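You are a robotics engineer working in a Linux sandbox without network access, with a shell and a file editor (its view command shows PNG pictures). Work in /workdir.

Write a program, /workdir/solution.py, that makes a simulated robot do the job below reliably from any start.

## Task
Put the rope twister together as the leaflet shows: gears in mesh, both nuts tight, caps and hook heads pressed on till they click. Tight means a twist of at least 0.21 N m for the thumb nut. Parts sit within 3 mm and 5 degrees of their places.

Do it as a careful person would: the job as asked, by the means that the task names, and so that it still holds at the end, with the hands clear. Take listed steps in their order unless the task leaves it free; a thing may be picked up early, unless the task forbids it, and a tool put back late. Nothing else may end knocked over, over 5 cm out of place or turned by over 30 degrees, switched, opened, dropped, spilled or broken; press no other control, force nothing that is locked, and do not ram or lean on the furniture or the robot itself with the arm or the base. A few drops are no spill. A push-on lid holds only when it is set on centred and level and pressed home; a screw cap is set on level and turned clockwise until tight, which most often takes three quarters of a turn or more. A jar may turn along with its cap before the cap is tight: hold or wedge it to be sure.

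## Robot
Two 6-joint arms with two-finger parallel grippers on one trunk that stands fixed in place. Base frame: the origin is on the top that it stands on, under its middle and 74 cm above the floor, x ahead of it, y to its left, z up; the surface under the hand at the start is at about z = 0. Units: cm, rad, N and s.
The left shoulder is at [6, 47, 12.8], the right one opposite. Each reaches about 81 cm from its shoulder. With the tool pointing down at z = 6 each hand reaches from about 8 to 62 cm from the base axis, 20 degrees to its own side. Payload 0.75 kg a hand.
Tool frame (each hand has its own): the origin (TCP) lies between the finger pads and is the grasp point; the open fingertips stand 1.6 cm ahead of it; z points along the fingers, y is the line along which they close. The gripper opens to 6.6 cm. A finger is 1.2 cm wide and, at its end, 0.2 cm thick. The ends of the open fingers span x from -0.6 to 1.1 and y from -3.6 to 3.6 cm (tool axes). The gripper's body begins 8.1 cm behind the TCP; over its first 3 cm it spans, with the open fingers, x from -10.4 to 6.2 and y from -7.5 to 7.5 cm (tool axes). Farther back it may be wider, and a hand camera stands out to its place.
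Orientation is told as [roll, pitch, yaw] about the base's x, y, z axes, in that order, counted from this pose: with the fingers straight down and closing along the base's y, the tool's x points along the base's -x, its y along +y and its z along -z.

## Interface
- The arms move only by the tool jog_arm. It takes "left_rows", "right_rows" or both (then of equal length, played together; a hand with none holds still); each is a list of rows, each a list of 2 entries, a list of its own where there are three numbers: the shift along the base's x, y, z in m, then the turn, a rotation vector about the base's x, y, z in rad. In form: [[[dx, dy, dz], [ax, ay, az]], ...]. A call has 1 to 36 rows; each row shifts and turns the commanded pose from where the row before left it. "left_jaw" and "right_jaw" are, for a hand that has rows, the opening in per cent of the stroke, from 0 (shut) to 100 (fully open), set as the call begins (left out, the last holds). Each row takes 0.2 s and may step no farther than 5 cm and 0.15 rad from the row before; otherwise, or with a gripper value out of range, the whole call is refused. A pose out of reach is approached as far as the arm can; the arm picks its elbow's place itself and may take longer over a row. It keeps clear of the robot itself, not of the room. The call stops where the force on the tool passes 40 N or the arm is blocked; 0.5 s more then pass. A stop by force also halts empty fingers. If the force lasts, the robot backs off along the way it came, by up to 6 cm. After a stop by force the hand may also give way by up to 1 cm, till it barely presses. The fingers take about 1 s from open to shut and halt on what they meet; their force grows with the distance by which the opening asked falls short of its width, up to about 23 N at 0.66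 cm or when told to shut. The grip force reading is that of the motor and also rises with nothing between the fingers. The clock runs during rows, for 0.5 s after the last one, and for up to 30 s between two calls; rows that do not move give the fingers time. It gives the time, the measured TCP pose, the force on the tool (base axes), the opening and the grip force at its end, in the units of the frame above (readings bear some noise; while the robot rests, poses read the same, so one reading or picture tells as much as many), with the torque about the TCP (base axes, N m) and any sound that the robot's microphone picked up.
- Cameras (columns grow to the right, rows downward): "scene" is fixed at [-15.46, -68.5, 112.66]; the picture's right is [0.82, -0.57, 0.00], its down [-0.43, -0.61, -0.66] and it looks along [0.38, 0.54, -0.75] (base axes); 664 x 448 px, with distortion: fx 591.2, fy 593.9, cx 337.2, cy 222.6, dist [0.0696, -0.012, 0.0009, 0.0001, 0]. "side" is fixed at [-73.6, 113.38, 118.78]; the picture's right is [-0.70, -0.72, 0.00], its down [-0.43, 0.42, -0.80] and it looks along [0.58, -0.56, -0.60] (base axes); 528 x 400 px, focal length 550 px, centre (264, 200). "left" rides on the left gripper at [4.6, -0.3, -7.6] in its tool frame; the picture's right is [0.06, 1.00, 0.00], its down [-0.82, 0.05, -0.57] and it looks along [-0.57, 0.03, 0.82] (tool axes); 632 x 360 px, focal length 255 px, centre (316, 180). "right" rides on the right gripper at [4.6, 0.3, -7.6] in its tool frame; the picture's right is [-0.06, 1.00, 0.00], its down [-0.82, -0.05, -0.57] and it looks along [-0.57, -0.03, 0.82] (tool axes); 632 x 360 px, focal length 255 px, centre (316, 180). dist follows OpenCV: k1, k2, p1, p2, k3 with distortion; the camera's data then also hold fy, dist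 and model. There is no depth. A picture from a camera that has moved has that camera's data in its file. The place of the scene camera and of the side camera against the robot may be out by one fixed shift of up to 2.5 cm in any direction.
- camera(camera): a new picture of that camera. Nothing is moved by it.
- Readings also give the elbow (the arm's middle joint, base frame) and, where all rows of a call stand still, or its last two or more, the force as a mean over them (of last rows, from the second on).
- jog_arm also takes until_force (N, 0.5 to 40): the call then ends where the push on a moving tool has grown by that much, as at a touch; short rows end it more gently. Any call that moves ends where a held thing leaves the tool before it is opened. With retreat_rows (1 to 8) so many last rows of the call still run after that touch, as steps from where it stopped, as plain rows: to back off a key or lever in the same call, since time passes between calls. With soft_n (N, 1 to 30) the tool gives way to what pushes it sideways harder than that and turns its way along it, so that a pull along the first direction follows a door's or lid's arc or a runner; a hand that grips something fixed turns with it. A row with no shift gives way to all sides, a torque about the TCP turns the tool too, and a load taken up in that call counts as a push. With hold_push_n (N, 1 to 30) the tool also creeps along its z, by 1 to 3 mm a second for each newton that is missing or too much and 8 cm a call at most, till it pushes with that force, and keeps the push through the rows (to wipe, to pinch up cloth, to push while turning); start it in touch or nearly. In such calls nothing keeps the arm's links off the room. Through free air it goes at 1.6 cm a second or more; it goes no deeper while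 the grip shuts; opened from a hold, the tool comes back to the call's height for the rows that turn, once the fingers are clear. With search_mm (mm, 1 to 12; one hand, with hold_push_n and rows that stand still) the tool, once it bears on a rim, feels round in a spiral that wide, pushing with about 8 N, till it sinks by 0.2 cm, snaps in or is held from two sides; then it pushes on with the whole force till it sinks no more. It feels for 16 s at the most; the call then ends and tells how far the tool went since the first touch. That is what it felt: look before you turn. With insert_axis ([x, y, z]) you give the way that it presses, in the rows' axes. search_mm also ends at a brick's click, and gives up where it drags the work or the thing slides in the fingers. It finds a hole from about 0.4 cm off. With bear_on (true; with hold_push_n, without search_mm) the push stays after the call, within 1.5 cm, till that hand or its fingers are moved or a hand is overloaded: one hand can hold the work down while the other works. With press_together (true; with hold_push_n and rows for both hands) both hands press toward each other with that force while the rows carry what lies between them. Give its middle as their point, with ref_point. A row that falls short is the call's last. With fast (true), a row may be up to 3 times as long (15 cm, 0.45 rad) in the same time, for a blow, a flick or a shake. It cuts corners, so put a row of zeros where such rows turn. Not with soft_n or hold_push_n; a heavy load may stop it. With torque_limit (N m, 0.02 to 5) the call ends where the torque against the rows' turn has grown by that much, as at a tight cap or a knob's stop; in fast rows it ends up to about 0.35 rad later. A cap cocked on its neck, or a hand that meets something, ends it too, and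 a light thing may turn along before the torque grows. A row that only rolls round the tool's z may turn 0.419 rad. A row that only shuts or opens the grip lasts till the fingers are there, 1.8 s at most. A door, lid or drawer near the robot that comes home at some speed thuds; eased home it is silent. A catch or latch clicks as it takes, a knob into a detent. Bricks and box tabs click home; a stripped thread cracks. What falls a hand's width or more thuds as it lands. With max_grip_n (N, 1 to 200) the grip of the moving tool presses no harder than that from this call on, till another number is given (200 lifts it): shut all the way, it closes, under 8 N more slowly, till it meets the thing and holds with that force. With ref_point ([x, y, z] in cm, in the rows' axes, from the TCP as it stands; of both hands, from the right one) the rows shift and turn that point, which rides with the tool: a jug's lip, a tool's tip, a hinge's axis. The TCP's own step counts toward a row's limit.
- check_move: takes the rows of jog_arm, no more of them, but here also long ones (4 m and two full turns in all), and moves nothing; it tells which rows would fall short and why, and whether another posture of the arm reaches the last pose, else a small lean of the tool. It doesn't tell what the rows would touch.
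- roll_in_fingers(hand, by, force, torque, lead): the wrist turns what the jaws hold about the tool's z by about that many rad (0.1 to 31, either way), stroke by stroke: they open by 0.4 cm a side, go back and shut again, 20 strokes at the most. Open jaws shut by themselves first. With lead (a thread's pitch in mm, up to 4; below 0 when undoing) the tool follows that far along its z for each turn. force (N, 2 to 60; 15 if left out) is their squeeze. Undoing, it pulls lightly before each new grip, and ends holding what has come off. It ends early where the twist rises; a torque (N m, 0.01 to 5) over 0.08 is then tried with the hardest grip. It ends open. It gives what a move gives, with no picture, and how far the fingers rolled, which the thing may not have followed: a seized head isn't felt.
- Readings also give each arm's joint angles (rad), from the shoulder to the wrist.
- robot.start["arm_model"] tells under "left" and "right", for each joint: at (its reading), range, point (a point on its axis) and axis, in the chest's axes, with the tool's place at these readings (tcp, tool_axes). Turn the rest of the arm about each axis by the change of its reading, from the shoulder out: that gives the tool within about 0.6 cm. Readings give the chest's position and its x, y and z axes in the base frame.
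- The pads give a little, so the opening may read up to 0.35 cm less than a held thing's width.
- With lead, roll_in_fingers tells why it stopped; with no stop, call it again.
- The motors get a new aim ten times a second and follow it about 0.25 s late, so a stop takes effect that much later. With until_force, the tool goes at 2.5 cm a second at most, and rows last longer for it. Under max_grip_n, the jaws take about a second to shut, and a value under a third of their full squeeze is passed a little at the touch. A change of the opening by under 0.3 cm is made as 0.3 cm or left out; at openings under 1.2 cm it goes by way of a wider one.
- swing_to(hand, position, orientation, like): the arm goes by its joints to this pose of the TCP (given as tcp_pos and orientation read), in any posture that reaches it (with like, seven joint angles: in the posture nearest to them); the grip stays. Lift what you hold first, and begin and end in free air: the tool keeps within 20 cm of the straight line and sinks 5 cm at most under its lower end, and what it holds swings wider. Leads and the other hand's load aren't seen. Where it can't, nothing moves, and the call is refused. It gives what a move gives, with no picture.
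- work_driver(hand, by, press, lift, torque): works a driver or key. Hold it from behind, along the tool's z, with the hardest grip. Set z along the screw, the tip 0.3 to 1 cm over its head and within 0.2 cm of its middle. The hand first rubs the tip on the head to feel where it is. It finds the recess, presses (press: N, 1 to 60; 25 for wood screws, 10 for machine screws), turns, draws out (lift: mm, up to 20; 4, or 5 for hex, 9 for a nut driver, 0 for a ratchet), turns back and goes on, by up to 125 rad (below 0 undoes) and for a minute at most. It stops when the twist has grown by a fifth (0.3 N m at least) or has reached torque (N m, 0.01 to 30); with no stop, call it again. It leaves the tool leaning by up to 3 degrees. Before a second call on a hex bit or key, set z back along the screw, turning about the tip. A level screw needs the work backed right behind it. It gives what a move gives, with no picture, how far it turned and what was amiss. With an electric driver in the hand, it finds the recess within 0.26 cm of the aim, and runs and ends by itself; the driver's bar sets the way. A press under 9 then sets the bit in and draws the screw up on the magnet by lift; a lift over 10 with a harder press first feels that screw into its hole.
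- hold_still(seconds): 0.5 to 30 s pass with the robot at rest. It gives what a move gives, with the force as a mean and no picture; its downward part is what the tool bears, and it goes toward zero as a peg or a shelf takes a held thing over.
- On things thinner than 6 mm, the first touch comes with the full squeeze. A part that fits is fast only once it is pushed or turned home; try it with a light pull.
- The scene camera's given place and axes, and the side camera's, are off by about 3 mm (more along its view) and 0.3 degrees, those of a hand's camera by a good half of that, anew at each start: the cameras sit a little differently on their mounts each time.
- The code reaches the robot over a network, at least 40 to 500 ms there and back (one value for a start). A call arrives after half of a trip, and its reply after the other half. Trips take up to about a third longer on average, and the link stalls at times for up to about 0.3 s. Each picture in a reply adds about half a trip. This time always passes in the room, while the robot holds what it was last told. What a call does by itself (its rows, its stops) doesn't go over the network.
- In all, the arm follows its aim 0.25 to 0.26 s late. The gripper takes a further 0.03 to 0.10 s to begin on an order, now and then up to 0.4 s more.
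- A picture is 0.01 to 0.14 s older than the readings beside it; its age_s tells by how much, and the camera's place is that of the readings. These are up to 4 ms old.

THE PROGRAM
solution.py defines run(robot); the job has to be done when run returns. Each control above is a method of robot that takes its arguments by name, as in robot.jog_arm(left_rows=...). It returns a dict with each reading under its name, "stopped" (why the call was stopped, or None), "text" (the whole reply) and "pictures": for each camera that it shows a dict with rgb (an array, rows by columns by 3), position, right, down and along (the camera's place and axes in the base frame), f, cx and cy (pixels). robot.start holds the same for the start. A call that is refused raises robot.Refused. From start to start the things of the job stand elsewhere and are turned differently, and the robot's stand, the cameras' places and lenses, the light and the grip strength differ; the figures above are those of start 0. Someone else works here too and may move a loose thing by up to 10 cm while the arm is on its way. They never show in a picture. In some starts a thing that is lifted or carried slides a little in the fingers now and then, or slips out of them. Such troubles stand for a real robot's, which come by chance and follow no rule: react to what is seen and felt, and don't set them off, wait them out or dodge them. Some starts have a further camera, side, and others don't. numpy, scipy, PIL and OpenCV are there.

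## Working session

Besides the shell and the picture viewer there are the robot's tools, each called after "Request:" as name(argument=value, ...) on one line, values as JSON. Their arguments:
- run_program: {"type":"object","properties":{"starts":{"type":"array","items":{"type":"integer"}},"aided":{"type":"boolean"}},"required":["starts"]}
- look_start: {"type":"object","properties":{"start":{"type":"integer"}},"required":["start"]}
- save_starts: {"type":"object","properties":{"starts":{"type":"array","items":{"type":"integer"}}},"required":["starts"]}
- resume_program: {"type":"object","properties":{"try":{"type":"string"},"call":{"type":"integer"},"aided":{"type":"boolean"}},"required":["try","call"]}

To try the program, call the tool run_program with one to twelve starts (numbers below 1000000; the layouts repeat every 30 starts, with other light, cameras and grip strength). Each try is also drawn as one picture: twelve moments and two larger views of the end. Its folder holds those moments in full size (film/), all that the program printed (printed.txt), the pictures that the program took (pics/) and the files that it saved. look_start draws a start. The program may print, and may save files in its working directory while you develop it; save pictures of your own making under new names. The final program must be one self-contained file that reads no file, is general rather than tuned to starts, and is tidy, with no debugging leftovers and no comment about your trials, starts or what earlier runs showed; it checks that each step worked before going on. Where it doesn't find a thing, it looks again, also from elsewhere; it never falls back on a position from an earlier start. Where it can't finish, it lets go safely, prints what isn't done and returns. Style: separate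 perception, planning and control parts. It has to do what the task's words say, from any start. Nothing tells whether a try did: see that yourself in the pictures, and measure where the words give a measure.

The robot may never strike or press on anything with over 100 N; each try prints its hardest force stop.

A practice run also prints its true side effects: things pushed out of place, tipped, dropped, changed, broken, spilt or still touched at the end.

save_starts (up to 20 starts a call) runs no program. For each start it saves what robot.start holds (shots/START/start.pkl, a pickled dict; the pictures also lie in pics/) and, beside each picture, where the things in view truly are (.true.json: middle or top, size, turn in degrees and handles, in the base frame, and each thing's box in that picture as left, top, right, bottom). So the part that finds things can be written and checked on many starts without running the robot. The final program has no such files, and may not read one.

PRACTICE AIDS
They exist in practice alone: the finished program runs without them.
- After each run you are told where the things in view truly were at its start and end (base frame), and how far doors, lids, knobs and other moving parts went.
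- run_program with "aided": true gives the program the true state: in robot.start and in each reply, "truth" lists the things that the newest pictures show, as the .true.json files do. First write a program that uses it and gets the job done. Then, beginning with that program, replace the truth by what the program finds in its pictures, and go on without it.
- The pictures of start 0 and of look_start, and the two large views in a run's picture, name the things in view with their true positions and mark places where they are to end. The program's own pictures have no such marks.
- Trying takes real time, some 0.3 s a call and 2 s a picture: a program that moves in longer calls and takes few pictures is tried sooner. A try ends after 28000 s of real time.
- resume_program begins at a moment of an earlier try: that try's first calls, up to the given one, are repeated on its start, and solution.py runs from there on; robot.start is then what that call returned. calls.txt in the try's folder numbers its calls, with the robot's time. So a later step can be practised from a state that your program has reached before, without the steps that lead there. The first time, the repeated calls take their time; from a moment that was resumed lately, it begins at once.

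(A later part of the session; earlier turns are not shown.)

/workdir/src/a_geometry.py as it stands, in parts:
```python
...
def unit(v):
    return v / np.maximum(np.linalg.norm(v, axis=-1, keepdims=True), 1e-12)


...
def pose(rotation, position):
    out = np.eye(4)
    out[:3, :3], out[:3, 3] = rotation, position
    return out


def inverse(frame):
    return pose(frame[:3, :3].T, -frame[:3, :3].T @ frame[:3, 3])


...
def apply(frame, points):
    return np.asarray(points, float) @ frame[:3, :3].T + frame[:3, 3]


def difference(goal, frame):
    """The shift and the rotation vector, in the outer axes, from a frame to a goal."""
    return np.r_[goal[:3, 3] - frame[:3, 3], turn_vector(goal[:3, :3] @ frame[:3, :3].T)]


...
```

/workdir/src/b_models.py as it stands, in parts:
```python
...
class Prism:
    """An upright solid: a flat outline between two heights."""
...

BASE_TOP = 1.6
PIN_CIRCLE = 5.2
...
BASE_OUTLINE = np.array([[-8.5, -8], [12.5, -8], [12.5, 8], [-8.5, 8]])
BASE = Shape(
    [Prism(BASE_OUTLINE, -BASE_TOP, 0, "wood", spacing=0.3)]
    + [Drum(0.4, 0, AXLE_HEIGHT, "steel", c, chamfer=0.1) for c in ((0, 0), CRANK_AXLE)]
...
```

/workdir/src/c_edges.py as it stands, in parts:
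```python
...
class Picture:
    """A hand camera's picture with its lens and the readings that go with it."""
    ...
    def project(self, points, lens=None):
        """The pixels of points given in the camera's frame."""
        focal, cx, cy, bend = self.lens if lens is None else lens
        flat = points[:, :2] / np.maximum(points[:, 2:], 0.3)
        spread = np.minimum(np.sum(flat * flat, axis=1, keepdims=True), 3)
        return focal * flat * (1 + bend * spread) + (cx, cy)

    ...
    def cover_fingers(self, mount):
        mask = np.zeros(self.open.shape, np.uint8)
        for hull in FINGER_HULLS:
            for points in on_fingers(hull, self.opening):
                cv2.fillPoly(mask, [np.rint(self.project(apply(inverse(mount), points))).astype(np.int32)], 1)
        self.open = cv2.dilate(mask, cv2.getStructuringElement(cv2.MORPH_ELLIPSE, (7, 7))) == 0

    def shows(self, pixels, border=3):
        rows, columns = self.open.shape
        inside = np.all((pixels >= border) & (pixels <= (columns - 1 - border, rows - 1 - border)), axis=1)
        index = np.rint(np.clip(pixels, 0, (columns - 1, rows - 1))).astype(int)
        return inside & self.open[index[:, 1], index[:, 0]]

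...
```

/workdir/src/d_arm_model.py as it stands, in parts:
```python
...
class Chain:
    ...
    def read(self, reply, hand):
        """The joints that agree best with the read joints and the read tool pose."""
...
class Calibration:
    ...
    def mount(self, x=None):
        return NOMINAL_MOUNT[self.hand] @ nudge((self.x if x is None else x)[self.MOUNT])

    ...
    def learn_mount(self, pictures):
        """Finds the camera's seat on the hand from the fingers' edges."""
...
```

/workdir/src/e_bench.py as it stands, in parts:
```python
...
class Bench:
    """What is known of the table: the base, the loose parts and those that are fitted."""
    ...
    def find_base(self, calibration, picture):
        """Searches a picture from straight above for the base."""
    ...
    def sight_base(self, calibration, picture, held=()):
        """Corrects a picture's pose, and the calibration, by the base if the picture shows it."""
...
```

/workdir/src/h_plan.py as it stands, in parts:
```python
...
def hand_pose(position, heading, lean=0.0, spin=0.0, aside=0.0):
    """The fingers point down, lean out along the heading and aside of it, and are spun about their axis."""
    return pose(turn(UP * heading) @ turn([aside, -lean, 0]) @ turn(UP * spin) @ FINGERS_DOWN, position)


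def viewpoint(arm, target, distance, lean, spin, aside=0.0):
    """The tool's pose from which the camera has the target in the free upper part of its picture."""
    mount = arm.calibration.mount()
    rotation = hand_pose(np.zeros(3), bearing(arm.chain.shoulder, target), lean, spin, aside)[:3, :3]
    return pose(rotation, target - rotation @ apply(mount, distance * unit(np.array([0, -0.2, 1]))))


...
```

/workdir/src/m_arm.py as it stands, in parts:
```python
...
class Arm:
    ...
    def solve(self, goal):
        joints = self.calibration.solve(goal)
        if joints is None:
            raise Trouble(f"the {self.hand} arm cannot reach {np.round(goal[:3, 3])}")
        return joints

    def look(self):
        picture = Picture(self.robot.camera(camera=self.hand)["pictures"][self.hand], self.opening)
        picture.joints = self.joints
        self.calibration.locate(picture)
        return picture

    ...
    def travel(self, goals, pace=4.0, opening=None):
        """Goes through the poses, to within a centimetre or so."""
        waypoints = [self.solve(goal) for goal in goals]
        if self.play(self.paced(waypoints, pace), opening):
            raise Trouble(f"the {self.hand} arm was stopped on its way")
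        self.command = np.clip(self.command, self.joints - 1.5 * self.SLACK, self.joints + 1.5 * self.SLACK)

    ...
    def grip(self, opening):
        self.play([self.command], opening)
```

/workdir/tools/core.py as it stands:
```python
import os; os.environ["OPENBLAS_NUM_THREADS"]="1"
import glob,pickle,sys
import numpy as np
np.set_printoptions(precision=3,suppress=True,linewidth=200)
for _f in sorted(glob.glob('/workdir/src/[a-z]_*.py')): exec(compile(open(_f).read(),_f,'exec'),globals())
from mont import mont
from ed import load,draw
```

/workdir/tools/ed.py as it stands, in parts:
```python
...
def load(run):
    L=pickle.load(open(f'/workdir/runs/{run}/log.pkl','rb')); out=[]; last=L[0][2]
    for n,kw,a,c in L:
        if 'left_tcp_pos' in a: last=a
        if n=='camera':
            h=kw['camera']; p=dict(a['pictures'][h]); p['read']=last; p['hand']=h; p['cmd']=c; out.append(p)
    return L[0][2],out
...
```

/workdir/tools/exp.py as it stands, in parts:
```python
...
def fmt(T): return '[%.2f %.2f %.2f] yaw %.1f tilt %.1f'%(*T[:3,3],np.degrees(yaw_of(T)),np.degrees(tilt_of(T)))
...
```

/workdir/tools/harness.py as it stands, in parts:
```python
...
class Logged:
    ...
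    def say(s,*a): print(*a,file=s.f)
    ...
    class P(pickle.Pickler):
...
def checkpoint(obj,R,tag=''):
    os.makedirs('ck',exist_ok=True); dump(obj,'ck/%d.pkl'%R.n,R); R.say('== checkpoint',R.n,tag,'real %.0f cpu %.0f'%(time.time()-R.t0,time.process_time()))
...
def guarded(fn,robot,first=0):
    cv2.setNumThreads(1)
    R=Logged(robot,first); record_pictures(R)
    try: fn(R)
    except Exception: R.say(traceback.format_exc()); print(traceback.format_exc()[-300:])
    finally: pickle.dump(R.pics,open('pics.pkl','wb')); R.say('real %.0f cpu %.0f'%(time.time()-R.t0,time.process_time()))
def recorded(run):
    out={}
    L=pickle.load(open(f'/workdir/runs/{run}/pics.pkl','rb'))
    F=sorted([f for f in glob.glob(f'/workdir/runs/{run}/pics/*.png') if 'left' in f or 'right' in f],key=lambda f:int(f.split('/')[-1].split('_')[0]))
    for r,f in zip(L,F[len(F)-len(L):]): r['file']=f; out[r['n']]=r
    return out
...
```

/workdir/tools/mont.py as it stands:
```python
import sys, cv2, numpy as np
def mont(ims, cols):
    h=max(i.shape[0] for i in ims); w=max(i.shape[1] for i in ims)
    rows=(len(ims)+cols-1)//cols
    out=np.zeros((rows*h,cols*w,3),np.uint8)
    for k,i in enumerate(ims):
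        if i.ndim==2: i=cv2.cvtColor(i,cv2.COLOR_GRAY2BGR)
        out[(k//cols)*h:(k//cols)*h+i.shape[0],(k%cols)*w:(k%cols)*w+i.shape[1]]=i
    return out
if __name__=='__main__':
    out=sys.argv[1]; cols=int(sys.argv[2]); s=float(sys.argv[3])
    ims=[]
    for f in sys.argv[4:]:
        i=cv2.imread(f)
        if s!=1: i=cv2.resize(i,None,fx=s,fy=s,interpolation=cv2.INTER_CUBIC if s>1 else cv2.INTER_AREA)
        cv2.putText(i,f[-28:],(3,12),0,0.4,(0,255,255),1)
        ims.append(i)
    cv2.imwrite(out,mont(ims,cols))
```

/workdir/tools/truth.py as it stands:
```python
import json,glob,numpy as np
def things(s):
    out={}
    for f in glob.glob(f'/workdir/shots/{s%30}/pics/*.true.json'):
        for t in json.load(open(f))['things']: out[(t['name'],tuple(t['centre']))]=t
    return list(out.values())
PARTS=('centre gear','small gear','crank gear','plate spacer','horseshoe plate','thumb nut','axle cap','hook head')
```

View /workdir/tmp/m.png

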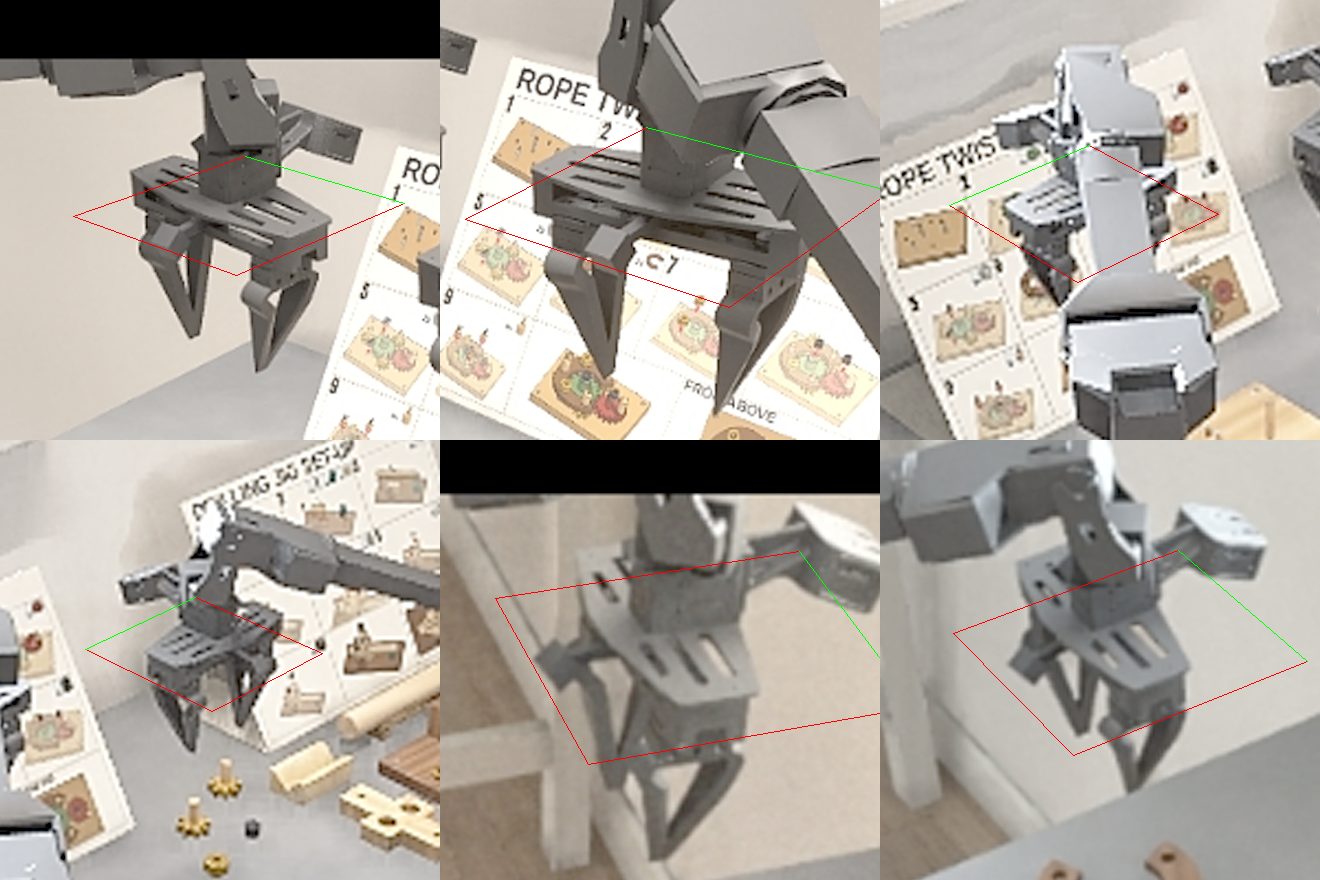

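```bash
cd /workdir; python3 - <<'E'
import re
s=open('src/b_models.py').read()
s=s.replace('BASE_TOP = 1.6','BASE_TOP = 1.8').replace('Prism(BASE_OUTLINE, -BASE_TOP, 0,','Prism(BASE_OUTLINE, -1.6, 0,')
open('src/b_models.py','w').write(s)
E
cd tools; cat > cover.py <<'E'
from core import *
from truth import things,PARTS
class Fake:
    def __init__(s,n): s.start=pickle.load(open(f'/workdir/shots/{n}/start.pkl','rb'))
R=Fake(0); A={h:Arm(R,h) for h in('left','right')}
V={'left':[((42,40),34,.35,-2.6),((24,44),34,.1,-2.6),((10,29),32,0,-2.6),((16,10),34,.4,-2.6),((46,16),34,.3,0),((20,22),32,-.2,0),((38,42),32,-.2,0)],
   'right':[((14,-8),34,.4,2.6),((30,-12),34,.4,2.6),((42,-6),34,.7,2.6),((50,-17),34,.6,2.6),((56,-12),34,.3,0),((34,-12),32,0,0)]}
g=np.stack(np.meshgrid(np.arange(60,-30,-.5),np.arange(70,-5,-.5)),-1)[...,::-1].reshape(-1,2); G=np.c_[g,np.ones(len(g))]
cnt=np.zeros(len(G)); ims=[]
for h in V:
  for t,d,l,s in V[h]:
    T=viewpoint(A[h],np.r_[t,0],d,l,s); q=A[h].calibration.solve(T); print(h,t,T[:3,3],None if q is None else q.round(2))
    p=Picture(R.start['pictures'][h],6.6); p.pose=T@A[h].calibration.mount(); p.cover_fingers(A[h].calibration.mount())
    c=apply(inverse(p.pose),G); ray=unit(p.pose[:3,3]-G)
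    ok=p.shows(p.project(c),14)&(c[:,2]<42)&(c[:,2]>2)&(ray[:,2]>.66); cnt+=ok
im=cv2.applyColorMap(np.clip(cnt*50,0,255).astype(np.uint8).reshape(150,180),cv2.COLORMAP_VIRIDIS); im=cv2.resize(im,None,fx=4,fy=4,interpolation=0)
for s in range(30):
  for t in things(s):
    if t['name'] in PARTS: cv2.circle(im,(int((60-t['centre'][1])*8),int((70-t['centre'][0])*8)),2,(0,0,255),-1)
cv2.imwrite('/workdir/tmp/m.png',im)
E
python3 cover.py; python3 -c "
import pickle
s=pickle.load(open('/workdir/shots/0/start.pkl','rb')); print(s['arm_model']['left']['range']); print([k for k in s])
import numpy as np
for i in range(0,30,3):
  s=pickle.load(open(f'/workdir/shots/{i}/start.pkl','rb')); print(s['left_tcp_pos'],s['right_tcp_pos'],s['left_orientation'],s['chest position'])"
```

```text
left (42, 40) [41.948 45.226 24.65 ] [ 0.02 -0.22  1.79  0.06  1.23 -2.79]
left (24, 44) [29.856 48.211 24.143] [-0.07 -0.46  1.98  0.02  1.53 -2.84]
left (10, 29) [16.024 23.37  21.686] [ 1.17 -0.34  1.96 -0.    1.52 -2.78]
left (16, 10) [20.349 13.536 24.566] [ 1.13 -0.24  1.82  0.08  1.16 -2.8 ]
left (46, 16) [33.356 25.123 19.795] [ 0.68 -0.21  1.93 -0.01  1.12  0.02]
left (20, 22) [17.737 25.041 22.889] [ 1.08 -0.23  1.83  0.    1.74  0.02]
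left (38, 42) [34.211 42.097 22.889] [ 0.17 -0.11  1.71  0.    1.74  0.01]
right (14, -8) [ 18.572 -11.256  24.545] [ 1.2  -0.19  1.78  0.07  1.16 -2.79]
right (30, -12) [ 32.949 -16.776  24.545] [ 0.81 -0.11  1.69  0.07  1.16 -2.77]
right (42, -6) [ 39.639 -16.468  22.777] [ 0.69 -0.09  1.84  0.16  0.71 -2.84]
right (50, -17) [ 47.022 -25.242  23.604] [ 0.45 -0.02  1.68  0.11  0.88 -2.79]
right (56, -12) [ 42.92  -20.485  19.77 ] [ 0.62  0.13  1.54 -0.    1.17  0.01]
right (34, -12) [ 28.463 -18.12   21.662] [ 0.91  0.02  1.58 -0.    1.54  0.01]
[[-3.05433, 3.05433], [-1.81514, 1.22173], [0.0, 0.0], [0.03491, 3.10669], [-3.05433, 3.05433], [-1.8326, 2.19911], [-3.05433, 3.05433]]
['stopped', 'text', 't', 'left_tcp_pos', 'left_orientation', 'left_force', 'left_moment', 'left_opening', 'left_grasp_force', 'left_joint angles', 'left_elbow', 'right_tcp_pos', 'right_orientation', 'right_force', 'right_moment', 'right_opening', 'right_grasp_force', 'right_joint angles', 'right_elbow', 'chest position', 'chest axes', 'pictures', 'arm_model']
[33.68, 28.78, 29.44] [35.12, -4.68, 23.46] [0.005, 0.007, 0.0] [0.01, 0.01, 12.8]
[27.88, 43.7, 31.42] [39.61, -46.99, 20.43] [0.002, 0.004, 0.0] [0.01, 0.01, 12.79]
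[29.15, 36.97, 31.81] [39.62, -46.96, 20.45] [0.004, 0.005, -0.002] [0.01, 0.02, 12.78]
[30.81, 28.28, 32.97] [39.61, -46.96, 20.48] [0.005, 0.009, -0.001] [0.01, 0.01, 12.81]
[29.7, 19.34, 29.66] [33.94, -10.12, 23.58] [0.005, 0.005, 0.0] [0.0, 0.0, 12.8]
[33.35, 31.53, 26.67] [39.58, -46.96, 20.47] [0.005, 0.007, 0.0] [-0.01, 0.0, 12.81]
[31.37, 39.0, 34.62] [39.58, -47.01, 20.41] [0.002, 0.005, 0.0] [0.01, -0.0, 12.79]
[31.28, 48.6, 26.72] [39.55, -46.96, 20.48] [0.0, 0.009, 0.0] [-0.0, 0.02, 12.8]
[25.77, 36.26, 32.64] [39.59, -46.98, 20.43] [0.002, 0.006, -0.001] [-0.02, 0.02, 12.79]
[29.18, 37.91, 26.97] [39.59, -46.96, 20.45] [0.003, 0.005, -0.002] [0.0, -0.0, 12.82]
```

View /workdir/tmp/m.png

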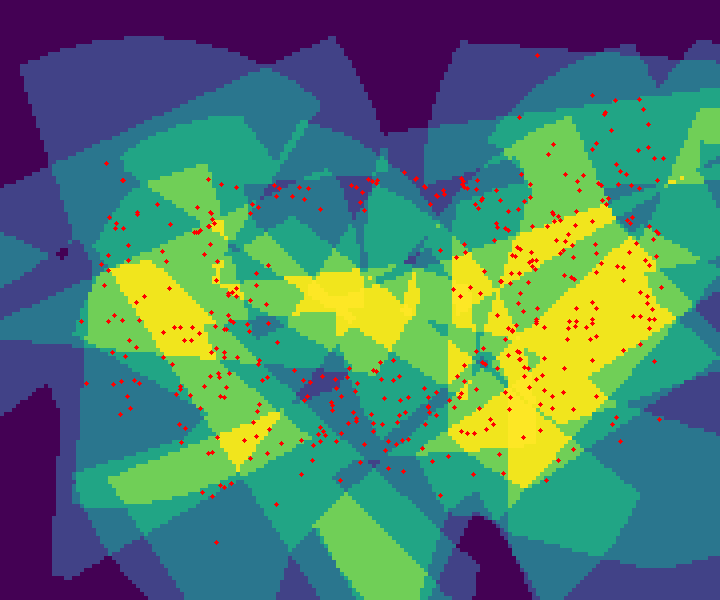

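```bash
cd /workdir; cat > solution.py <<'E'
import sys; sys.path.insert(0,'/workdir/tools')
from exp import *
BASE_VIEWS = {"left": [(25,.45,2.2,0),(22,.1,1.5,.2),(21,0,.7,-.25),(19,0,.6,0),(25,-.2,0,0),(21,.3,-.3,.3),(19,0,-.6,0),(22,0,-1.3,0),(24,.4,-2,-.2)],
   "right": [(32,.3,0,0),(26,.5,.4,.2),(28,.8,1.6,0),(22,.7,0,0),(26,.6,-.9,-.2),(27,.9,-2.2,0)]}
TABLE_VIEWS={'left':[((16,10),34,.4,-2.6),((10,29),32,0,-2.6),((24,44),34,.1,-2.6),((42,40),34,.35,-2.6),((38,42),32,-.2,0),((20,22),32,-.2,0),((46,16),34,.3,0)],
   'right':[((14,-8),34,.4,-2.6),((30,-12),34,.4,-2.6),((42,-6),34,.7,-2.6),((50,-17),34,.6,-2.6),((56,-14),34,.3,0),((60,-3),36,.5,0),((34,-12),32,0,0)]}
def main(R):
    L,Q,B=Arm(R,'left'),Arm(R,'right'),Bench()
    Q.travel([hand_pose([30,-36,24],0.4)])
    for A,p,h in ((L,[24,24,22],-.9),(Q,[24,-12,22],1.)):
        A.travel([hand_pose(p,h)],opening=1.2); P=[A.look()]
        for o in (3,6.6): A.grip(o); P.append(A.look())
        R.say('mount',A.calibration.learn_mount(P),A.calibration.x[24:36])
        if A is L:
            A.travel([viewpoint(A,np.array([33,13,0]),32,.6,2.6)]); R.say('base',B.find_base(A.calibration,A.look()),fmt(B.base))
        c=apply(B.base,[2,0,0])
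        for v in BASE_VIEWS[A.hand]:
            try: A.travel([viewpoint(A,c,*v)])
            except Trouble as e: R.say(e); continue
            p=A.look(); b=p.pose; R.say('sight',B.sight_base(A.calibration,p),difference(p.pose,b)*[10,10,10,1e3,1e3,1e3])
        for t,*v in TABLE_VIEWS[A.hand]:
            A.travel([viewpoint(A,np.r_[t,0],*v)]); p=A.look(); b=p.pose; R.say('table',B.sight_base(A.calibration,p),difference(p.pose,b)*[10,10,10,1e3,1e3,1e3])
        A.travel([hand_pose([30,-36,22],0.4) if A.hand=='right' else hand_pose([28,40,22],-.2)])
    checkpoint((L,Q,B),R)
def run(robot): guarded(main,robot)
E
```

```text
(no output)
```

Request:
run_program(starts=[1,2,3,5,11,14,17,22,26,28], aided=true)

```text
start 1: the program ran to its end; ended at 114 s after 75 calls; force stops 0; side effects: none; picture: runs/021_start1/film.png
truly, at the start (base frame, cm): centre gear middle [9.1, 31.9, 1.7], turned 10.0 degrees; crank gear middle [19.0, 0.1, 3.2], turned -120.0 degrees; horseshoe plate middle [42.1, 45.4, 0.5], turned -106.0 degrees; small gear middle [43.9, 0.2, 2.0], turned 75.0 degrees; small gear middle [31.5, -12.1, 2.0], turned -67.0 degrees; small gear middle [33.8, 3.3, 2.0], turned -42.0 degrees; plate spacer middle [22.2, 21.2, 0.7], turned -10.0 degrees; plate spacer middle [18.9, 34.9, 0.7], turned 23.0 degrees; hook head middle [48.4, 9.5, 2.1], turned -65.0 degrees; hook head middle [46.6, 30.5, 2.1], turned 14.0 degrees; hook head middle [14.8, 20.0, 2.1], turned 106.0 degrees; thumb nut middle [17.1, 13.3, 0.9], turned -42.0 degrees; axle cap middle [22.1, 15.3, 0.8], turned 1.0 degrees; thumb nut middle [29.3, -4.6, 0.9], turned -51.0 degrees; axle cap middle [45.5, 25.4, 0.8], turned 40.0 degrees; dowel blank middle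 [47.0, -47.7, 2.8], turned -90.0 degrees
truly, at the end (base frame, cm): centre gear middle [9.1, 31.9, 1.7], turned 10.0 degrees; crank gear middle [19.0, 0.1, 3.2], turned -120.0 degrees; horseshoe plate middle [42.1, 45.4, 0.5], turned -106.0 degrees; small gear middle [43.9, 0.2, 2.0], turned 75.0 degrees; small gear middle [31.5, -12.1, 2.0], turned -67.0 degrees; small gear middle [33.8, 3.3, 2.0], turned -42.0 degrees; plate spacer middle [22.2, 21.2, 0.7], turned -10.0 degrees; plate spacer middle [18.9, 34.9, 0.7], turned 23.0 degrees; hook head middle [48.4, 9.5, 2.1], turned -65.0 degrees; hook head middle [46.6, 30.5, 2.1], turned 14.0 degrees; hook head middle [14.8, 20.0, 2.1], turned 106.0 degrees; thumb nut middle [17.1, 13.3, 0.9], turned -42.0 degrees; axle cap middle [22.1, 15.3, 0.8], turned 1.0 degrees; thumb nut middle [29.3, -4.6, 0.9], turned -51.0 degrees; axle cap middle [45.5, 25.4, 0.8], turned 40.0 degrees; guide bridge middle [31.5, -25.8, 1.1], turned -90.0 degrees

start 2: the program ran to its end; ended at 103 s after 75 calls; force stops 0; side effects: none; picture: runs/021_start2/film.png
truly, at the start (base frame, cm): centre gear middle [33.9, 30.4, 1.7], turned -162.0 degrees; crank gear middle [25.2, -8.1, 3.2], turned 63.0 degrees; horseshoe plate middle [22.3, 44.8, 0.5], turned 170.0 degrees; small gear middle [39.6, -19.6, 2.0], turned 120.0 degrees; small gear middle [26.2, -17.9, 2.0], turned 79.0 degrees; small gear middle [18.7, 18.4, 2.0], turned -93.0 degrees; plate spacer middle [46.6, 15.4, 0.7], turned 2.0 degrees; plate spacer middle [22.8, 32.6, 0.7], turned -170.0 degrees; hook head middle [47.6, 33.9, 2.1], turned -161.0 degrees; hook head middle [44.8, -5.5, 2.1], turned -146.0 degrees; hook head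 middle [23.7, 23.2, 2.1], turned 96.0 degrees; thumb nut middle [15.8, 0.7, 0.9], turned 97.0 degrees; axle cap middle [24.7, -0.3, 0.8], turned 138.0 degrees; thumb nut middle [46.8, -15.2, 0.9], turned 23.0 degrees; axle cap middle [34.7, -6.1, 0.8], turned -8.0 degrees; rope twister leaflet middle [61.7, 12.8, 13.3], turned -90.0 degrees
truly, at the end (base frame, cm): centre gear middle [33.9, 30.4, 1.7], turned -162.0 degrees; crank gear middle [25.2, -8.1, 3.2], turned 63.0 degrees; horseshoe plate middle [22.3, 44.8, 0.5], turned 170.0 degrees; small gear middle [39.6, -19.6, 2.0], turned 120.0 degrees; small gear middle [26.2, -17.9, 2.0], turned 79.0 degrees; small gear middle [18.7, 18.4, 2.0], turned -93.0 degrees; plate spacer middle [46.6, 15.4, 0.7], turned 2.0 degrees; plate spacer middle [22.8, 32.6, 0.7], turned -170.0 degrees; hook head middle [47.6, 33.9, 2.1], turned -161.0 degrees; hook head middle [44.8, -5.5, 2.1], turned -146.0 degrees; hook head middle [23.7, 23.2, 2.1], turned 96.0 degrees; thumb nut middle [15.8, 0.7, 0.9], turned 97.0 degrees; axle cap middle [24.7, -0.3, 0.8], turned 138.0 degrees; thumb nut middle [46.8, -15.2, 0.9], turned 23.0 degrees; axle cap middle [34.7, -6.1, 0.8], turned -8.0 degrees; guide bridge middle [31.5, -30.7, 1.1], turned -90.0 degrees

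start 3: the program ran to its end; ended at 102 s after 75 calls; force stops 0; side effects: none; picture: runs/021_start3/film.png
truly, at the start (base frame, cm): centre gear middle [2.2, 32.9, 1.7], turned -110.0 degrees; crank gear middle [17.6, -1.3, 3.2], turned -166.0 degrees; horseshoe plate middle [29.8, 49.8, 0.5], turned -142.0 degrees; small gear middle [14.5, 10.5, 2.0], turned 75.0 degrees; small gear middle [39.5, 2.0, 2.0], turned 94.0 degrees; small gear middle [27.6, -10.9, 2.0], turned -167.0 degrees; plate spacer middle [33.1, 31.4, 0.7], turned 29.0 degrees; plate spacer middle [13.3, 33.9, 0.7], turned 126.0 degrees; hook head middle [20.2, 12.0, 2.1], turned -43.0 degrees; hook head middle [20.5, 32.5, 2.1], turned -165.0 degrees; hook head middle [38.7, -10.4, 2.1], turned 96.0 degrees; thumb nut middle [14.8, 17.9, 0.9], turned -124.0 degrees; axle cap middle [26.5, 32.9, 0.8], turned 153.0 degrees; thumb nut middle [17.8, -17.0, 0.9], turned -44.0 degrees; axle cap middle [51.9, -9.2, 0.8], turned -38.0 degrees; dowel blank middle [42.0, -47.7, 2.8], turned -90.0 degrees
truly, at the end (base frame, cm): centre gear middle [2.2, 32.9, 1.7], turned -110.0 degrees; crank gear middle [17.6, -1.3, 3.2], turned -166.0 degrees; horseshoe plate middle [29.8, 49.8, 0.5], turned -142.0 degrees; small gear middle [14.5, 10.5, 2.0], turned 75.0 degrees; small gear middle [39.5, 2.0, 2.0], turned 94.0 degrees; small gear middle [27.6, -10.9, 2.0], turned -167.0 degrees; plate spacer middle [33.1, 31.4, 0.7], turned 29.0 degrees; plate spacer middle [13.3, 33.9, 0.7], turned 126.0 degrees; hook head middle [20.2, 12.0, 2.1], turned -43.0 degrees; hook head middle [20.5, 32.5, 2.1], turned -165.0 degrees; hook head middle [38.7, -10.4, 2.1], turned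 96.0 degrees; thumb nut middle [14.8, 17.9, 0.9], turned -124.0 degrees; axle cap middle [26.5, 32.9, 0.8], turned 153.0 degrees; thumb nut middle [17.8, -17.0, 0.9], turned -44.0 degrees; axle cap middle [51.9, -9.2, 0.8], turned -38.0 degrees; guide bridge middle [26.5, -25.8, 1.1], turned -90.0 degrees

start 5: the program ran to its end; ended at 112 s after 75 calls; force stops 0; side effects: none; picture: runs/021_start5/film.png
truly, at the start (base frame, cm): centre gear middle [23.3, 31.3, 1.7], turned 105.0 degrees; crank gear middle [18.8, -11.7, 3.2], turned 154.0 degrees; horseshoe plate middle [43.5, 33.7, 0.5], turned -90.0 degrees; small gear middle [51.2, -19.8, 2.0], turned -13.0 degrees; small gear middle [16.1, 2.3, 2.0], turned -95.0 degrees; small gear middle [39.4, -14.4, 2.0], turned -130.0 degrees; plate spacer middle [27.5, 43.8, 0.7], turned -35.0 degrees; plate spacer middle [15.5, 27.9, 0.7], turned -78.0 degrees; hook head middle [32.9, 41.9, 2.1], turned 6.0 degrees; hook head middle [47.7, 7.9, 2.1], turned -106.0 degrees; hook head middle [45.1, 22.0, 2.1], turned -26.0 degrees; thumb nut middle [20.4, 17.3, 0.9], turned 175.0 degrees; axle cap middle [28.5, 39.6, 0.8], turned 98.0 degrees; thumb nut middle [38.1, -4.1, 0.9], turned -118.0 degrees; axle cap middle [10.7, 0.8, 0.8], turned 164.0 degrees; dowel blank middle [47.0, -52.7, 2.8], turned -90.0 degrees
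truly, at the end (base frame, cm): centre gear middle [23.3, 31.3, 1.7], turned 105.0 degrees; crank gear middle [18.8, -11.7, 3.2], turned 154.0 degrees; horseshoe plate middle [43.5, 33.7, 0.5], turned -90.0 degrees; small gear middle [51.2, -19.8, 2.0], turned -13.0 degrees; small gear middle [16.1, 2.3, 2.0], turned -95.0 degrees; small gear middle [39.4, -14.4, 2.0], turned -130.0 degrees; plate spacer middle [27.5, 43.8, 0.7], turned -35.0 degrees; plate spacer middle [15.5, 27.9, 0.7], turned -78.0 degrees; hook head middle [32.9, 41.9, 2.1], turned 6.0 degrees; hook head middle [47.7, 7.9, 2.1], turned -106.0 degrees; hook head middle [45.1, 22.0, 2.1], turned -26.0 degrees; thumb nut middle [20.4, 17.3, 0.9], turned 175.0 degrees; axle cap middle [28.5, 39.6, 0.8], turned 98.0 degrees; thumb nut middle [38.1, -4.1, 0.9], turned -118.0 degrees; axle cap middle [10.7, 0.8, 0.8], turned 164.0 degrees; guide bridge middle [31.5, -30.8, 1.1], turned -90.0 degrees

start 11: the program ran to its end; ended at 117 s after 75 calls; force stops 0; side effects: none; picture: runs/021_start11/film.png
truly, at the start (base frame, cm): centre gear middle [25.3, 39.6, 1.7], turned -53.0 degrees; crank gear middle [44.4, 28.5, 3.2], turned 67.0 degrees; horseshoe plate middle [49.6, 46.7, 0.5], turned 107.0 degrees; small gear middle [32.1, -20.9, 2.0], turned 96.0 degrees; small gear middle [21.0, -10.4, 2.0], turned -178.0 degrees; small gear middle [46.2, -12.4, 2.0], turned -111.0 degrees; plate spacer middle [8.4, 34.7, 0.7], turned 69.0 degrees; plate spacer middle [47.6, 13.9, 0.7], turned 173.0 degrees; hook head middle [17.1, 16.5, 2.1], turned -1.0 degrees; hook head middle [15.0, 9.7, 2.1], turned -168.0 degrees; hook head middle [16.3, -0.8, 2.1], turned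 -24.0 degrees; thumb nut middle [21.0, 5.4, 0.9], turned -56.0 degrees; axle cap middle [46.9, -17.3, 0.8], turned -87.0 degrees; thumb nut middle [48.2, -5.2, 0.9], turned 151.0 degrees; axle cap middle [58.1, -14.1, 0.8], turned -113.0 degrees; guide bridge middle [31.5, -30.8, 1.1], turned -90.0 degrees
truly, at the end (base frame, cm): centre gear middle [25.3, 39.6, 1.7], turned -53.0 degrees; crank gear middle [44.4, 28.5, 3.2], turned 67.0 degrees; horseshoe plate middle [49.6, 46.7, 0.5], turned 107.0 degrees; small gear middle [32.1, -20.9, 2.0], turned 96.0 degrees; small gear middle [21.0, -10.4, 2.0], turned -178.0 degrees; small gear middle [46.2, -12.4, 2.0], turned -111.0 degrees; plate spacer middle [8.4, 34.7, 0.7], turned 69.0 degrees; plate spacer middle [47.6, 13.9, 0.7], turned 173.0 degrees; hook head middle [17.1, 16.5, 2.1], turned -1.0 degrees; hook head middle [15.0, 9.7, 2.1], turned -168.0 degrees; hook head middle [16.3, -0.8, 2.1], turned -24.0 degrees; thumb nut middle [21.0, 5.4, 0.9], turned -56.0 degrees; axle cap middle [46.9, -17.3, 0.8], turned -87.0 degrees; thumb nut middle [48.2, -5.2, 0.9], turned 151.0 degrees; axle cap middle [58.1, -14.1, 0.8], turned -113.0 degrees; guide bridge middle [31.5, -30.8, 1.1], turned -90.0 degrees

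start 14: the program ran to its end; ended at 145 s after 75 calls; force stops 0; side effects: none; picture: runs/021_start14/film.png
truly, at the start (base frame, cm): centre gear middle [20.6, 36.2, 1.7], turned 116.0 degrees; crank gear middle [10.8, -2.9, 3.2], turned 67.0 degrees; horseshoe plate middle [42.8, 46.3, 0.5], turned -78.0 degrees; small gear middle [16.6, 20.0, 2.0], turned 38.0 degrees; small gear middle [41.7, -8.4, 2.0], turned 49.0 degrees; small gear middle [27.9, -14.5, 2.0], turned 49.0 degrees; plate spacer middle [29.2, 33.1, 0.7], turned -29.0 degrees; plate spacer middle [18.2, 44.9, 0.7], turned 116.0 degrees; hook head middle [39.9, -1.8, 2.1], turned 29.0 degrees; hook head middle [32.9, 2.4, 2.1], turned 13.0 degrees; hook head middle [37.8, 3.0, 2.1], turned 106.0 degrees; thumb nut middle [51.3, -14.0, 0.9], turned 129.0 degrees; axle cap middle [45.7, 4.5, 0.8], turned -177.0 degrees; thumb nut middle [33.3, -5.1, 0.9], turned 31.0 degrees; axle cap middle [24.5, -0.7, 0.8], turned 143.0 degrees; dowel blank middle [47.0, -47.7, 2.8], turned -90.0 degrees
truly, at the end (base frame, cm): centre gear middle [20.6, 36.2, 1.7], turned 116.0 degrees; crank gear middle [10.8, -2.9, 3.2], turned 67.0 degrees; horseshoe plate middle [42.8, 46.3, 0.5], turned -78.0 degrees; small gear middle [16.6, 20.0, 2.0], turned 38.0 degrees; small gear middle [41.7, -8.4, 2.0], turned 49.0 degrees; small gear middle [27.9, -14.5, 2.0], turned 49.0 degrees; plate spacer middle [29.2, 33.1, 0.7], turned -29.0 degrees; plate spacer middle [18.2, 44.9, 0.7], turned 116.0 degrees; hook head middle [39.9, -1.8, 2.1], turned 29.0 degrees; hook head middle [32.9, 2.4, 2.1], turned 13.0 degrees; hook head middle [37.8, 3.0, 2.1], turned 106.0 degrees;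 thumb nut middle [51.3, -14.0, 0.9], turned 129.0 degrees; axle cap middle [45.7, 4.5, 0.8], turned -177.0 degrees; thumb nut middle [33.3, -5.1, 0.9], turned 31.0 degrees; axle cap middle [24.5, -0.7, 0.8], turned 143.0 degrees; guide bridge middle [31.5, -25.8, 1.1], turned -90.0 degrees

start 17: the program ran to its end; ended at 105 s after 75 calls; force stops 0; side effects: none; picture: runs/021_start17/film.png
truly, at the start (base frame, cm): centre gear middle [12.2, 14.9, 1.7], turned -2.0 degrees; crank gear middle [21.2, -8.0, 3.2], turned 46.0 degrees; horseshoe plate middle [41.5, 45.6, 0.5], turned -97.0 degrees; small gear middle [19.2, 6.5, 2.0], turned 81.0 degrees; small gear middle [46.8, -18.9, 2.0], turned -48.0 degrees; small gear middle [41.2, -3.6, 2.0], turned -63.0 degrees; plate spacer middle [21.7, 37.5, 0.7], turned -48.0 degrees; plate spacer middle [22.4, 22.1, 0.7], turned 101.0 degrees; hook head middle [14.7, 37.3, 2.1], turned -29.0 degrees; hook head middle [46.6, 6.8, 2.1], turned -166.0 degrees; hook head middle [35.1, -11.8, 2.1], turned -71.0 degrees; thumb nut middle [13.0, 4.0, 0.9], turned -65.0 degrees; axle cap middle [9.9, -8.3, 0.8], turned -63.0 degrees; thumb nut middle [34.1, -22.7, 0.9], turned -139.0 degrees; axle cap middle [47.5, 12.8, 0.8], turned -126.0 degrees; dowel blank middle [47.0, -52.7, 2.8], turned -90.0 degrees
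truly, at the end (base frame, cm): centre gear middle [12.2, 14.9, 1.7], turned -2.0 degrees; crank gear middle [21.2, -8.0, 3.2], turned 46.0 degrees; horseshoe plate middle [41.5, 45.6, 0.5], turned -97.0 degrees; small gear middle [19.2, 6.5, 2.0], turned 81.0 degrees; small gear middle [46.8, -18.9, 2.0], turned -48.0 degrees; small gear middle [41.2, -3.6, 2.0], turned -63.0 degrees; plate spacer middle [21.7, 37.5, 0.7], turned -48.0 degrees; plate spacer middle [22.4, 22.1, 0.7], turned 101.0 degrees; hook head middle [14.7, 37.3, 2.1], turned -29.0 degrees; hook head middle [46.6, 6.8, 2.1], turned -166.0 degrees; hook head middle [35.1, -11.8, 2.1], turned -71.0 degrees; thumb nut middle [13.0, 4.0, 0.9], turned -65.0 degrees; axle cap middle [9.9, -8.3, 0.8], turned -63.0 degrees; thumb nut middle [34.1, -22.7, 0.9], turned -139.0 degrees; axle cap middle [47.5, 12.8, 0.8], turned -126.0 degrees; guide bridge middle [31.5, -30.8, 1.1], turned -90.0 degrees

start 22: the program ran to its end; ended at 91 s after 62 calls; force stops 0; side effects: none; picture: runs/021_start22/film.png
truly, at the start (base frame, cm): centre gear middle [17.2, 28.3, 1.7], turned -124.0 degrees; crank gear middle [12.3, 6.0, 3.2], turned -51.0 degrees; horseshoe plate middle [42.0, 38.7, 0.5], turned -148.0 degrees; small gear middle [34.6, -3.8, 2.0], turned -87.0 degrees; small gear middle [40.7, -11.0, 2.0], turned -97.0 degrees; small gear middle [47.4, 0.3, 2.0], turned -145.0 degrees; plate spacer middle [23.7, 13.3, 0.7], turned -3.0 degrees; plate spacer middle [28.8, 32.0, 0.7], turned 4.0 degrees; hook head middle [30.0, 44.7, 2.1], turned 1.0 degrees; hook head middle [19.5, -7.6, 2.1], turned -49.0 degrees; hook head middle [24.3, 1.9, 2.1], turned -134.0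 degrees; thumb nut middle [24.8, -21.8, 0.9], turned -65.0 degrees; axle cap middle [47.3, -12.2, 0.8], turned 148.0 degrees; thumb nut middle [36.8, -21.2, 0.9], turned -153.0 degrees; axle cap middle [42.8, -19.1, 0.8], turned -113.0 degrees; guide bridge middle [31.5, -30.8, 1.1], turned -90.0 degrees
truly, at the end (base frame, cm): centre gear middle [17.2, 28.3, 1.7], turned -124.0 degrees; crank gear middle [12.3, 6.0, 3.2], turned -51.0 degrees; horseshoe plate middle [42.0, 38.7, 0.5], turned -148.0 degrees; small gear middle [34.6, -3.8, 2.0], turned -87.0 degrees; small gear middle [40.7, -11.0, 2.0], turned -97.0 degrees; small gear middle [47.4, 0.3, 2.0], turned -145.0 degrees; plate spacer middle [23.7, 13.3, 0.7], turned -3.0 degrees; plate spacer middle [28.8, 32.0, 0.7], turned 4.0 degrees; hook head middle [30.0, 44.7, 2.1], turned 1.0 degrees; hook head middle [19.5, -7.6, 2.1], turned -49.0 degrees; hook head middle [24.3, 1.9, 2.1], turned -134.0 degrees; thumb nut middle [24.8, -21.8, 0.9], turned -65.0 degrees; axle cap middle [47.3, -12.2, 0.8], turned 148.0 degrees; thumb nut middle [36.8, -21.2, 0.9], turned -153.0 degrees; axle cap middle [42.8, -19.1, 0.8], turned -113.0 degrees; guide bridge middle [31.5, -30.8, 1.1], turned -90.0 degrees
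m.py", line 82, in travel
    waypoints = [self.solve(goal) for goal in goals]
                 ~~~~~~~~~~^^^^^^
  File "/workdir/src/m_arm.py", line 43, in solve
    raise Trouble(f"the {self.hand} arm cannot reach {np.round(goal[:3, 3])}")
core.Trouble: the right arm cannot reach [ 33. -10.  23.]

start 26: the program ran to its end; ended at 127 s after 75 calls; force stops 0; side effects: none; picture: runs/021_start26/film.png
truly, at the start (base frame, cm): centre gear middle [10.7, 22.3, 1.7], turned -116.0 degrees; crank gear middle [22.6, -7.0, 3.2], turned 96.0 degrees; horseshoe plate middle [47.4, 44.6, 0.5], turned -91.0 degrees; small gear middle [24.7, 12.5, 2.0], turned -158.0 degrees; small gear middle [48.1, -12.9, 2.0], turned -144.0 degrees; small gear middle [17.0, 6.8, 2.0], turned 5.0 degrees; plate spacer middle [16.5, 36.8, 0.7], turned -33.0 degrees; plate spacer middle [35.8, 28.0, 0.7], turned -123.0 degrees; hook head middle [26.0, 31.9, 2.1], turned 15.0 degrees; hook head middle [45.6, 5.4, 2.1], turned -51.0 degrees; hook head middle [33.9, 38.8, 2.1], turned -158.0 degrees; thumb nut middle [30.5, -20.0, 0.9], turned 169.0 degrees; axle cap middle [39.1, -4.7, 0.8], turned 156.0 degrees; thumb nut middle [38.3, -14.5, 0.9], turned -26.0 degrees; axle cap middle [34.1, 1.2, 0.8], turned -3.0 degrees; dowel blank middle [47.0, -52.7, 2.8], turned -90.0 degrees
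truly, at the end (base frame, cm): centre gear middle [10.7, 22.3, 1.7], turned -116.0 degrees; crank gear middle [22.6, -7.0, 3.2], turned 96.0 degrees; horseshoe plate middle [47.4, 44.6, 0.5], turned -91.0 degrees; small gear middle [24.7, 12.5, 2.0], turned -158.0 degrees; small gear middle [48.1, -12.9, 2.0], turned -144.0 degrees; small gear middle [17.0, 6.8, 2.0], turned 5.0 degrees; plate spacer middle [16.5, 36.8, 0.7], turned -33.0 degrees; plate spacer middle [35.8, 28.0, 0.7], turned -123.0 degrees; hook head middle [26.0, 31.9, 2.1], turned 15.0 degrees; hook head middle [45.6, 5.4, 2.1], turned -51.0 degrees; hook head middle [33.9, 38.8, 2.1], turned -158.0 degrees; thumb nut middle [30.5, -20.0, 0.9], turned 169.0 degrees; axle cap middle [39.1, -4.7, 0.8], turned 156.0 degrees; thumb nut middle [38.3, -14.5, 0.9], turned -26.0 degrees; axle cap middle [34.1, 1.2, 0.8], turned -3.0 degrees; guide bridge middle [31.5, -30.8, 1.1], turned -90.0 degrees

start 28: the program ran to its end; ended at 115 s after 75 calls; force stops 0; side effects: none; picture: runs/021_start28/film.png
truly, at the start (base frame, cm): centre gear middle [18.1, 10.1, 1.7], turned -48.0 degrees; crank gear middle [26.9, -20.0, 3.2], turned -2.0 degrees; horseshoe plate middle [38.1, 46.5, 0.5], turned -117.0 degrees; small gear middle [36.6, -17.9, 2.0], turned -161.0 degrees; small gear middle [29.0, -3.5, 2.0], turned -149.0 degrees; small gear middle [20.3, -3.8, 2.0], turned 93.0 degrees; plate spacer middle [28.6, 28.8, 0.7], turned 167.0 degrees; plate spacer middle [44.1, 27.7, 0.7], turned 178.0 degrees; hook head middle [46.8, 16.1, 2.1], turned -96.0 degrees; hook head middle [15.6, 19.3, 2.1], turned -177.0 degrees; hook head middle [44.1, 35.3, 2.1], turned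 104.0 degrees; thumb nut middle [38.3, -10.1, 0.9], turned 75.0 degrees; axle cap middle [47.4, -22.2, 0.8], turned 14.0 degrees; thumb nut middle [43.6, -3.5, 0.9], turned 157.0 degrees; axle cap middle [29.8, -11.2, 0.8], turned -145.0 degrees; guide bridge middle [31.5, -30.7, 1.1], turned -90.0 degrees
truly, at the end (base frame, cm): centre gear middle [18.1, 10.1, 1.7], turned -48.0 degrees; crank gear middle [26.9, -20.0, 3.2], turned -2.0 degrees; horseshoe plate middle [38.1, 46.5, 0.5], turned -117.0 degrees; small gear middle [36.6, -17.9, 2.0], turned -161.0 degrees; small gear middle [29.0, -3.5, 2.0], turned -149.0 degrees; small gear middle [20.3, -3.8, 2.0], turned 93.0 degrees; plate spacer middle [28.6, 28.8, 0.7], turned 167.0 degrees; plate spacer middle [44.1, 27.7, 0.7], turned 178.0 degrees; hook head middle [46.8, 16.1, 2.1], turned -96.0 degrees; hook head middle [15.6, 19.3, 2.1], turned -177.0 degrees; hook head middle [44.1, 35.3, 2.1], turned 104.0 degrees; thumb nut middle [38.3, -10.1, 0.9], turned 75.0 degrees; axle cap middle [47.4, -22.2, 0.8], turned 14.0 degrees; thumb nut middle [43.6, -3.5, 0.9], turned 157.0 degrees; axle cap middle [29.8, -11.2, 0.8], turned -145.0 degrees; guide bridge middle [31.5, -30.7, 1.1], turned -90.0 degrees
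```

```bash
cd /workdir
for s in 1 2 3 5 11 14 17 22 26 28; do echo "== $s $(grep -E '^base' runs/021_start$s/log.txt) $(grep -c 'sight True' runs/021_start$s/log.txt) $(grep -c 'table True' runs/021_start$s/log.txt) $(grep -c 'mount True' runs/021_start$s/log.txt) $(tail -1 runs/021_start$s/log.txt)"; done; grep -E '^(sight|table|mount)' runs/021_start22/log.txt | sed -E 's/ +/ /g' | cut -c1-110; grep -hE '^# ' runs/021_start*/log.txt | grep -vE 'op [0-9.]+ *$' | cut -c1-250 | head -5
```

```text
== 1 base True [35.65 19.70 1.80] yaw -91.5 tilt 0.0 15 11 2 real 100 cpu 7
== 2 base True [33.20 14.33 1.80] yaw -87.4 tilt 0.0 15 13 2 real 102 cpu 6
== 3 base True [28.28 20.15 1.80] yaw -86.7 tilt 0.0 15 12 2 real 103 cpu 6
== 5 base True [32.85 15.02 1.80] yaw -86.9 tilt 0.0 15 12 2 real 94 cpu 8
== 11 base True [33.19 13.67 1.80] yaw -88.8 tilt 0.0 15 13 2 real 99 cpu 8
== 14 base True [33.51 18.77 1.80] yaw -88.2 tilt 0.0 15 11 2 real 115 cpu 7
== 17 base True [35.02 15.50 1.80] yaw -90.4 tilt 0.0 15 12 2 real 105 cpu 6
== 22 base True [33.73 14.20 1.80] yaw -85.4 tilt 0.0 14 7 2 real 89 cpu 6
== 26 base True [33.70 16.42 1.80] yaw -88.9 tilt 0.0 15 12 2 real 103 cpu 7
== 28 base True [33.03 14.10 1.80] yaw -86.5 tilt 0.0 15 13 2 real 99 cpu 8
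mount True [ 0. 0. 0. 0. 0. 0. -0.08 0.035 0.187 -0.002 0.002 -0.001]
sight True [ 2.629 1.466 0.727 -9.628 1.767 1.173]
sight True [-0.073 0.613 -0.473 -1.448 4.408 -5.749]
sight True [-0.619 0.471 0.669 -2.927 5.094 2.651]
sight True [ 0.614 -0.083 -0.079 0.146 1.549 -0.974]
sight True [ 0.117 0.127 0.055 -0.457 1.762 1.47 ]
sight True [-0.097 -0.37 -0.727 -0.251 -0.221 -1.115]
sight True [0.137 0.322 0.067 0.154 0.424 0.325]
sight True [ 0.045 -0.093 0.033 0.894 0.37 0.927]
sight True [-0.821 -0.226 -0.319 1.164 -1.103 -1.078]
table True [-0.302 -0.446 0.94 -0.494 0.969 -0.049]
table False [0. 0. 0. 0. 0. 0.]
table True [-0.858 -0.957 0.799 5.756 -1.791 -0.5 ]
table True [-0.195 0.109 0.006 0.491 -0.035 0.032]
table True [-0.38 -0.34 -0.167 0.752 0.949 0.439]
table True [-0.147 -0.298 -0.19 -1.468 0.281 -0.378]
table True [ 0.238 -0.054 0.087 -0.451 -0.917 0.121]
mount True [ 0. 0. 0. 0. 0. 0. 0.065 0.156 0.293 -0. -0.004 -0.002]
sight True [ 11.938 -16.076 0.336 -7.934 7.972 97.019]
sight True [ 0.603 -0.159 0.806 -2.323 3.7 0.09 ]
sight True [ 0.615 0.977 1.012 1.607 -0.469 2.039]
sight True [-0.444 0.593 -0.789 0.407 -3.343 -0.075]
sight True [ 0.355 -0.924 0.326 1.01 1.451 -1.184]
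table True [ 0.081 -0.281 -0.735 -1.511 -0.321 -1.459]
table False [0. 0. 0. 0. 0. 0.]
```

```bash
cd /workdir/tools; python3 - <<'E'
from harness import *
ims=[]
for s,idx in ((1,(13,14,15,19)),(2,(13,18,19,29)),(11,(14,16,32,34))):
    r=recorded(f'021_start{s}'); k=sorted(r)
    for i in idx: ims.append(cv2.resize(cv2.imread(r[k[i]]['file']),None,fx=.8,fy=.8,interpolation=cv2.INTER_AREA))
cv2.imwrite('/workdir/tmp/m.png',mont(ims,3))
E
```

```text
(no output)
```

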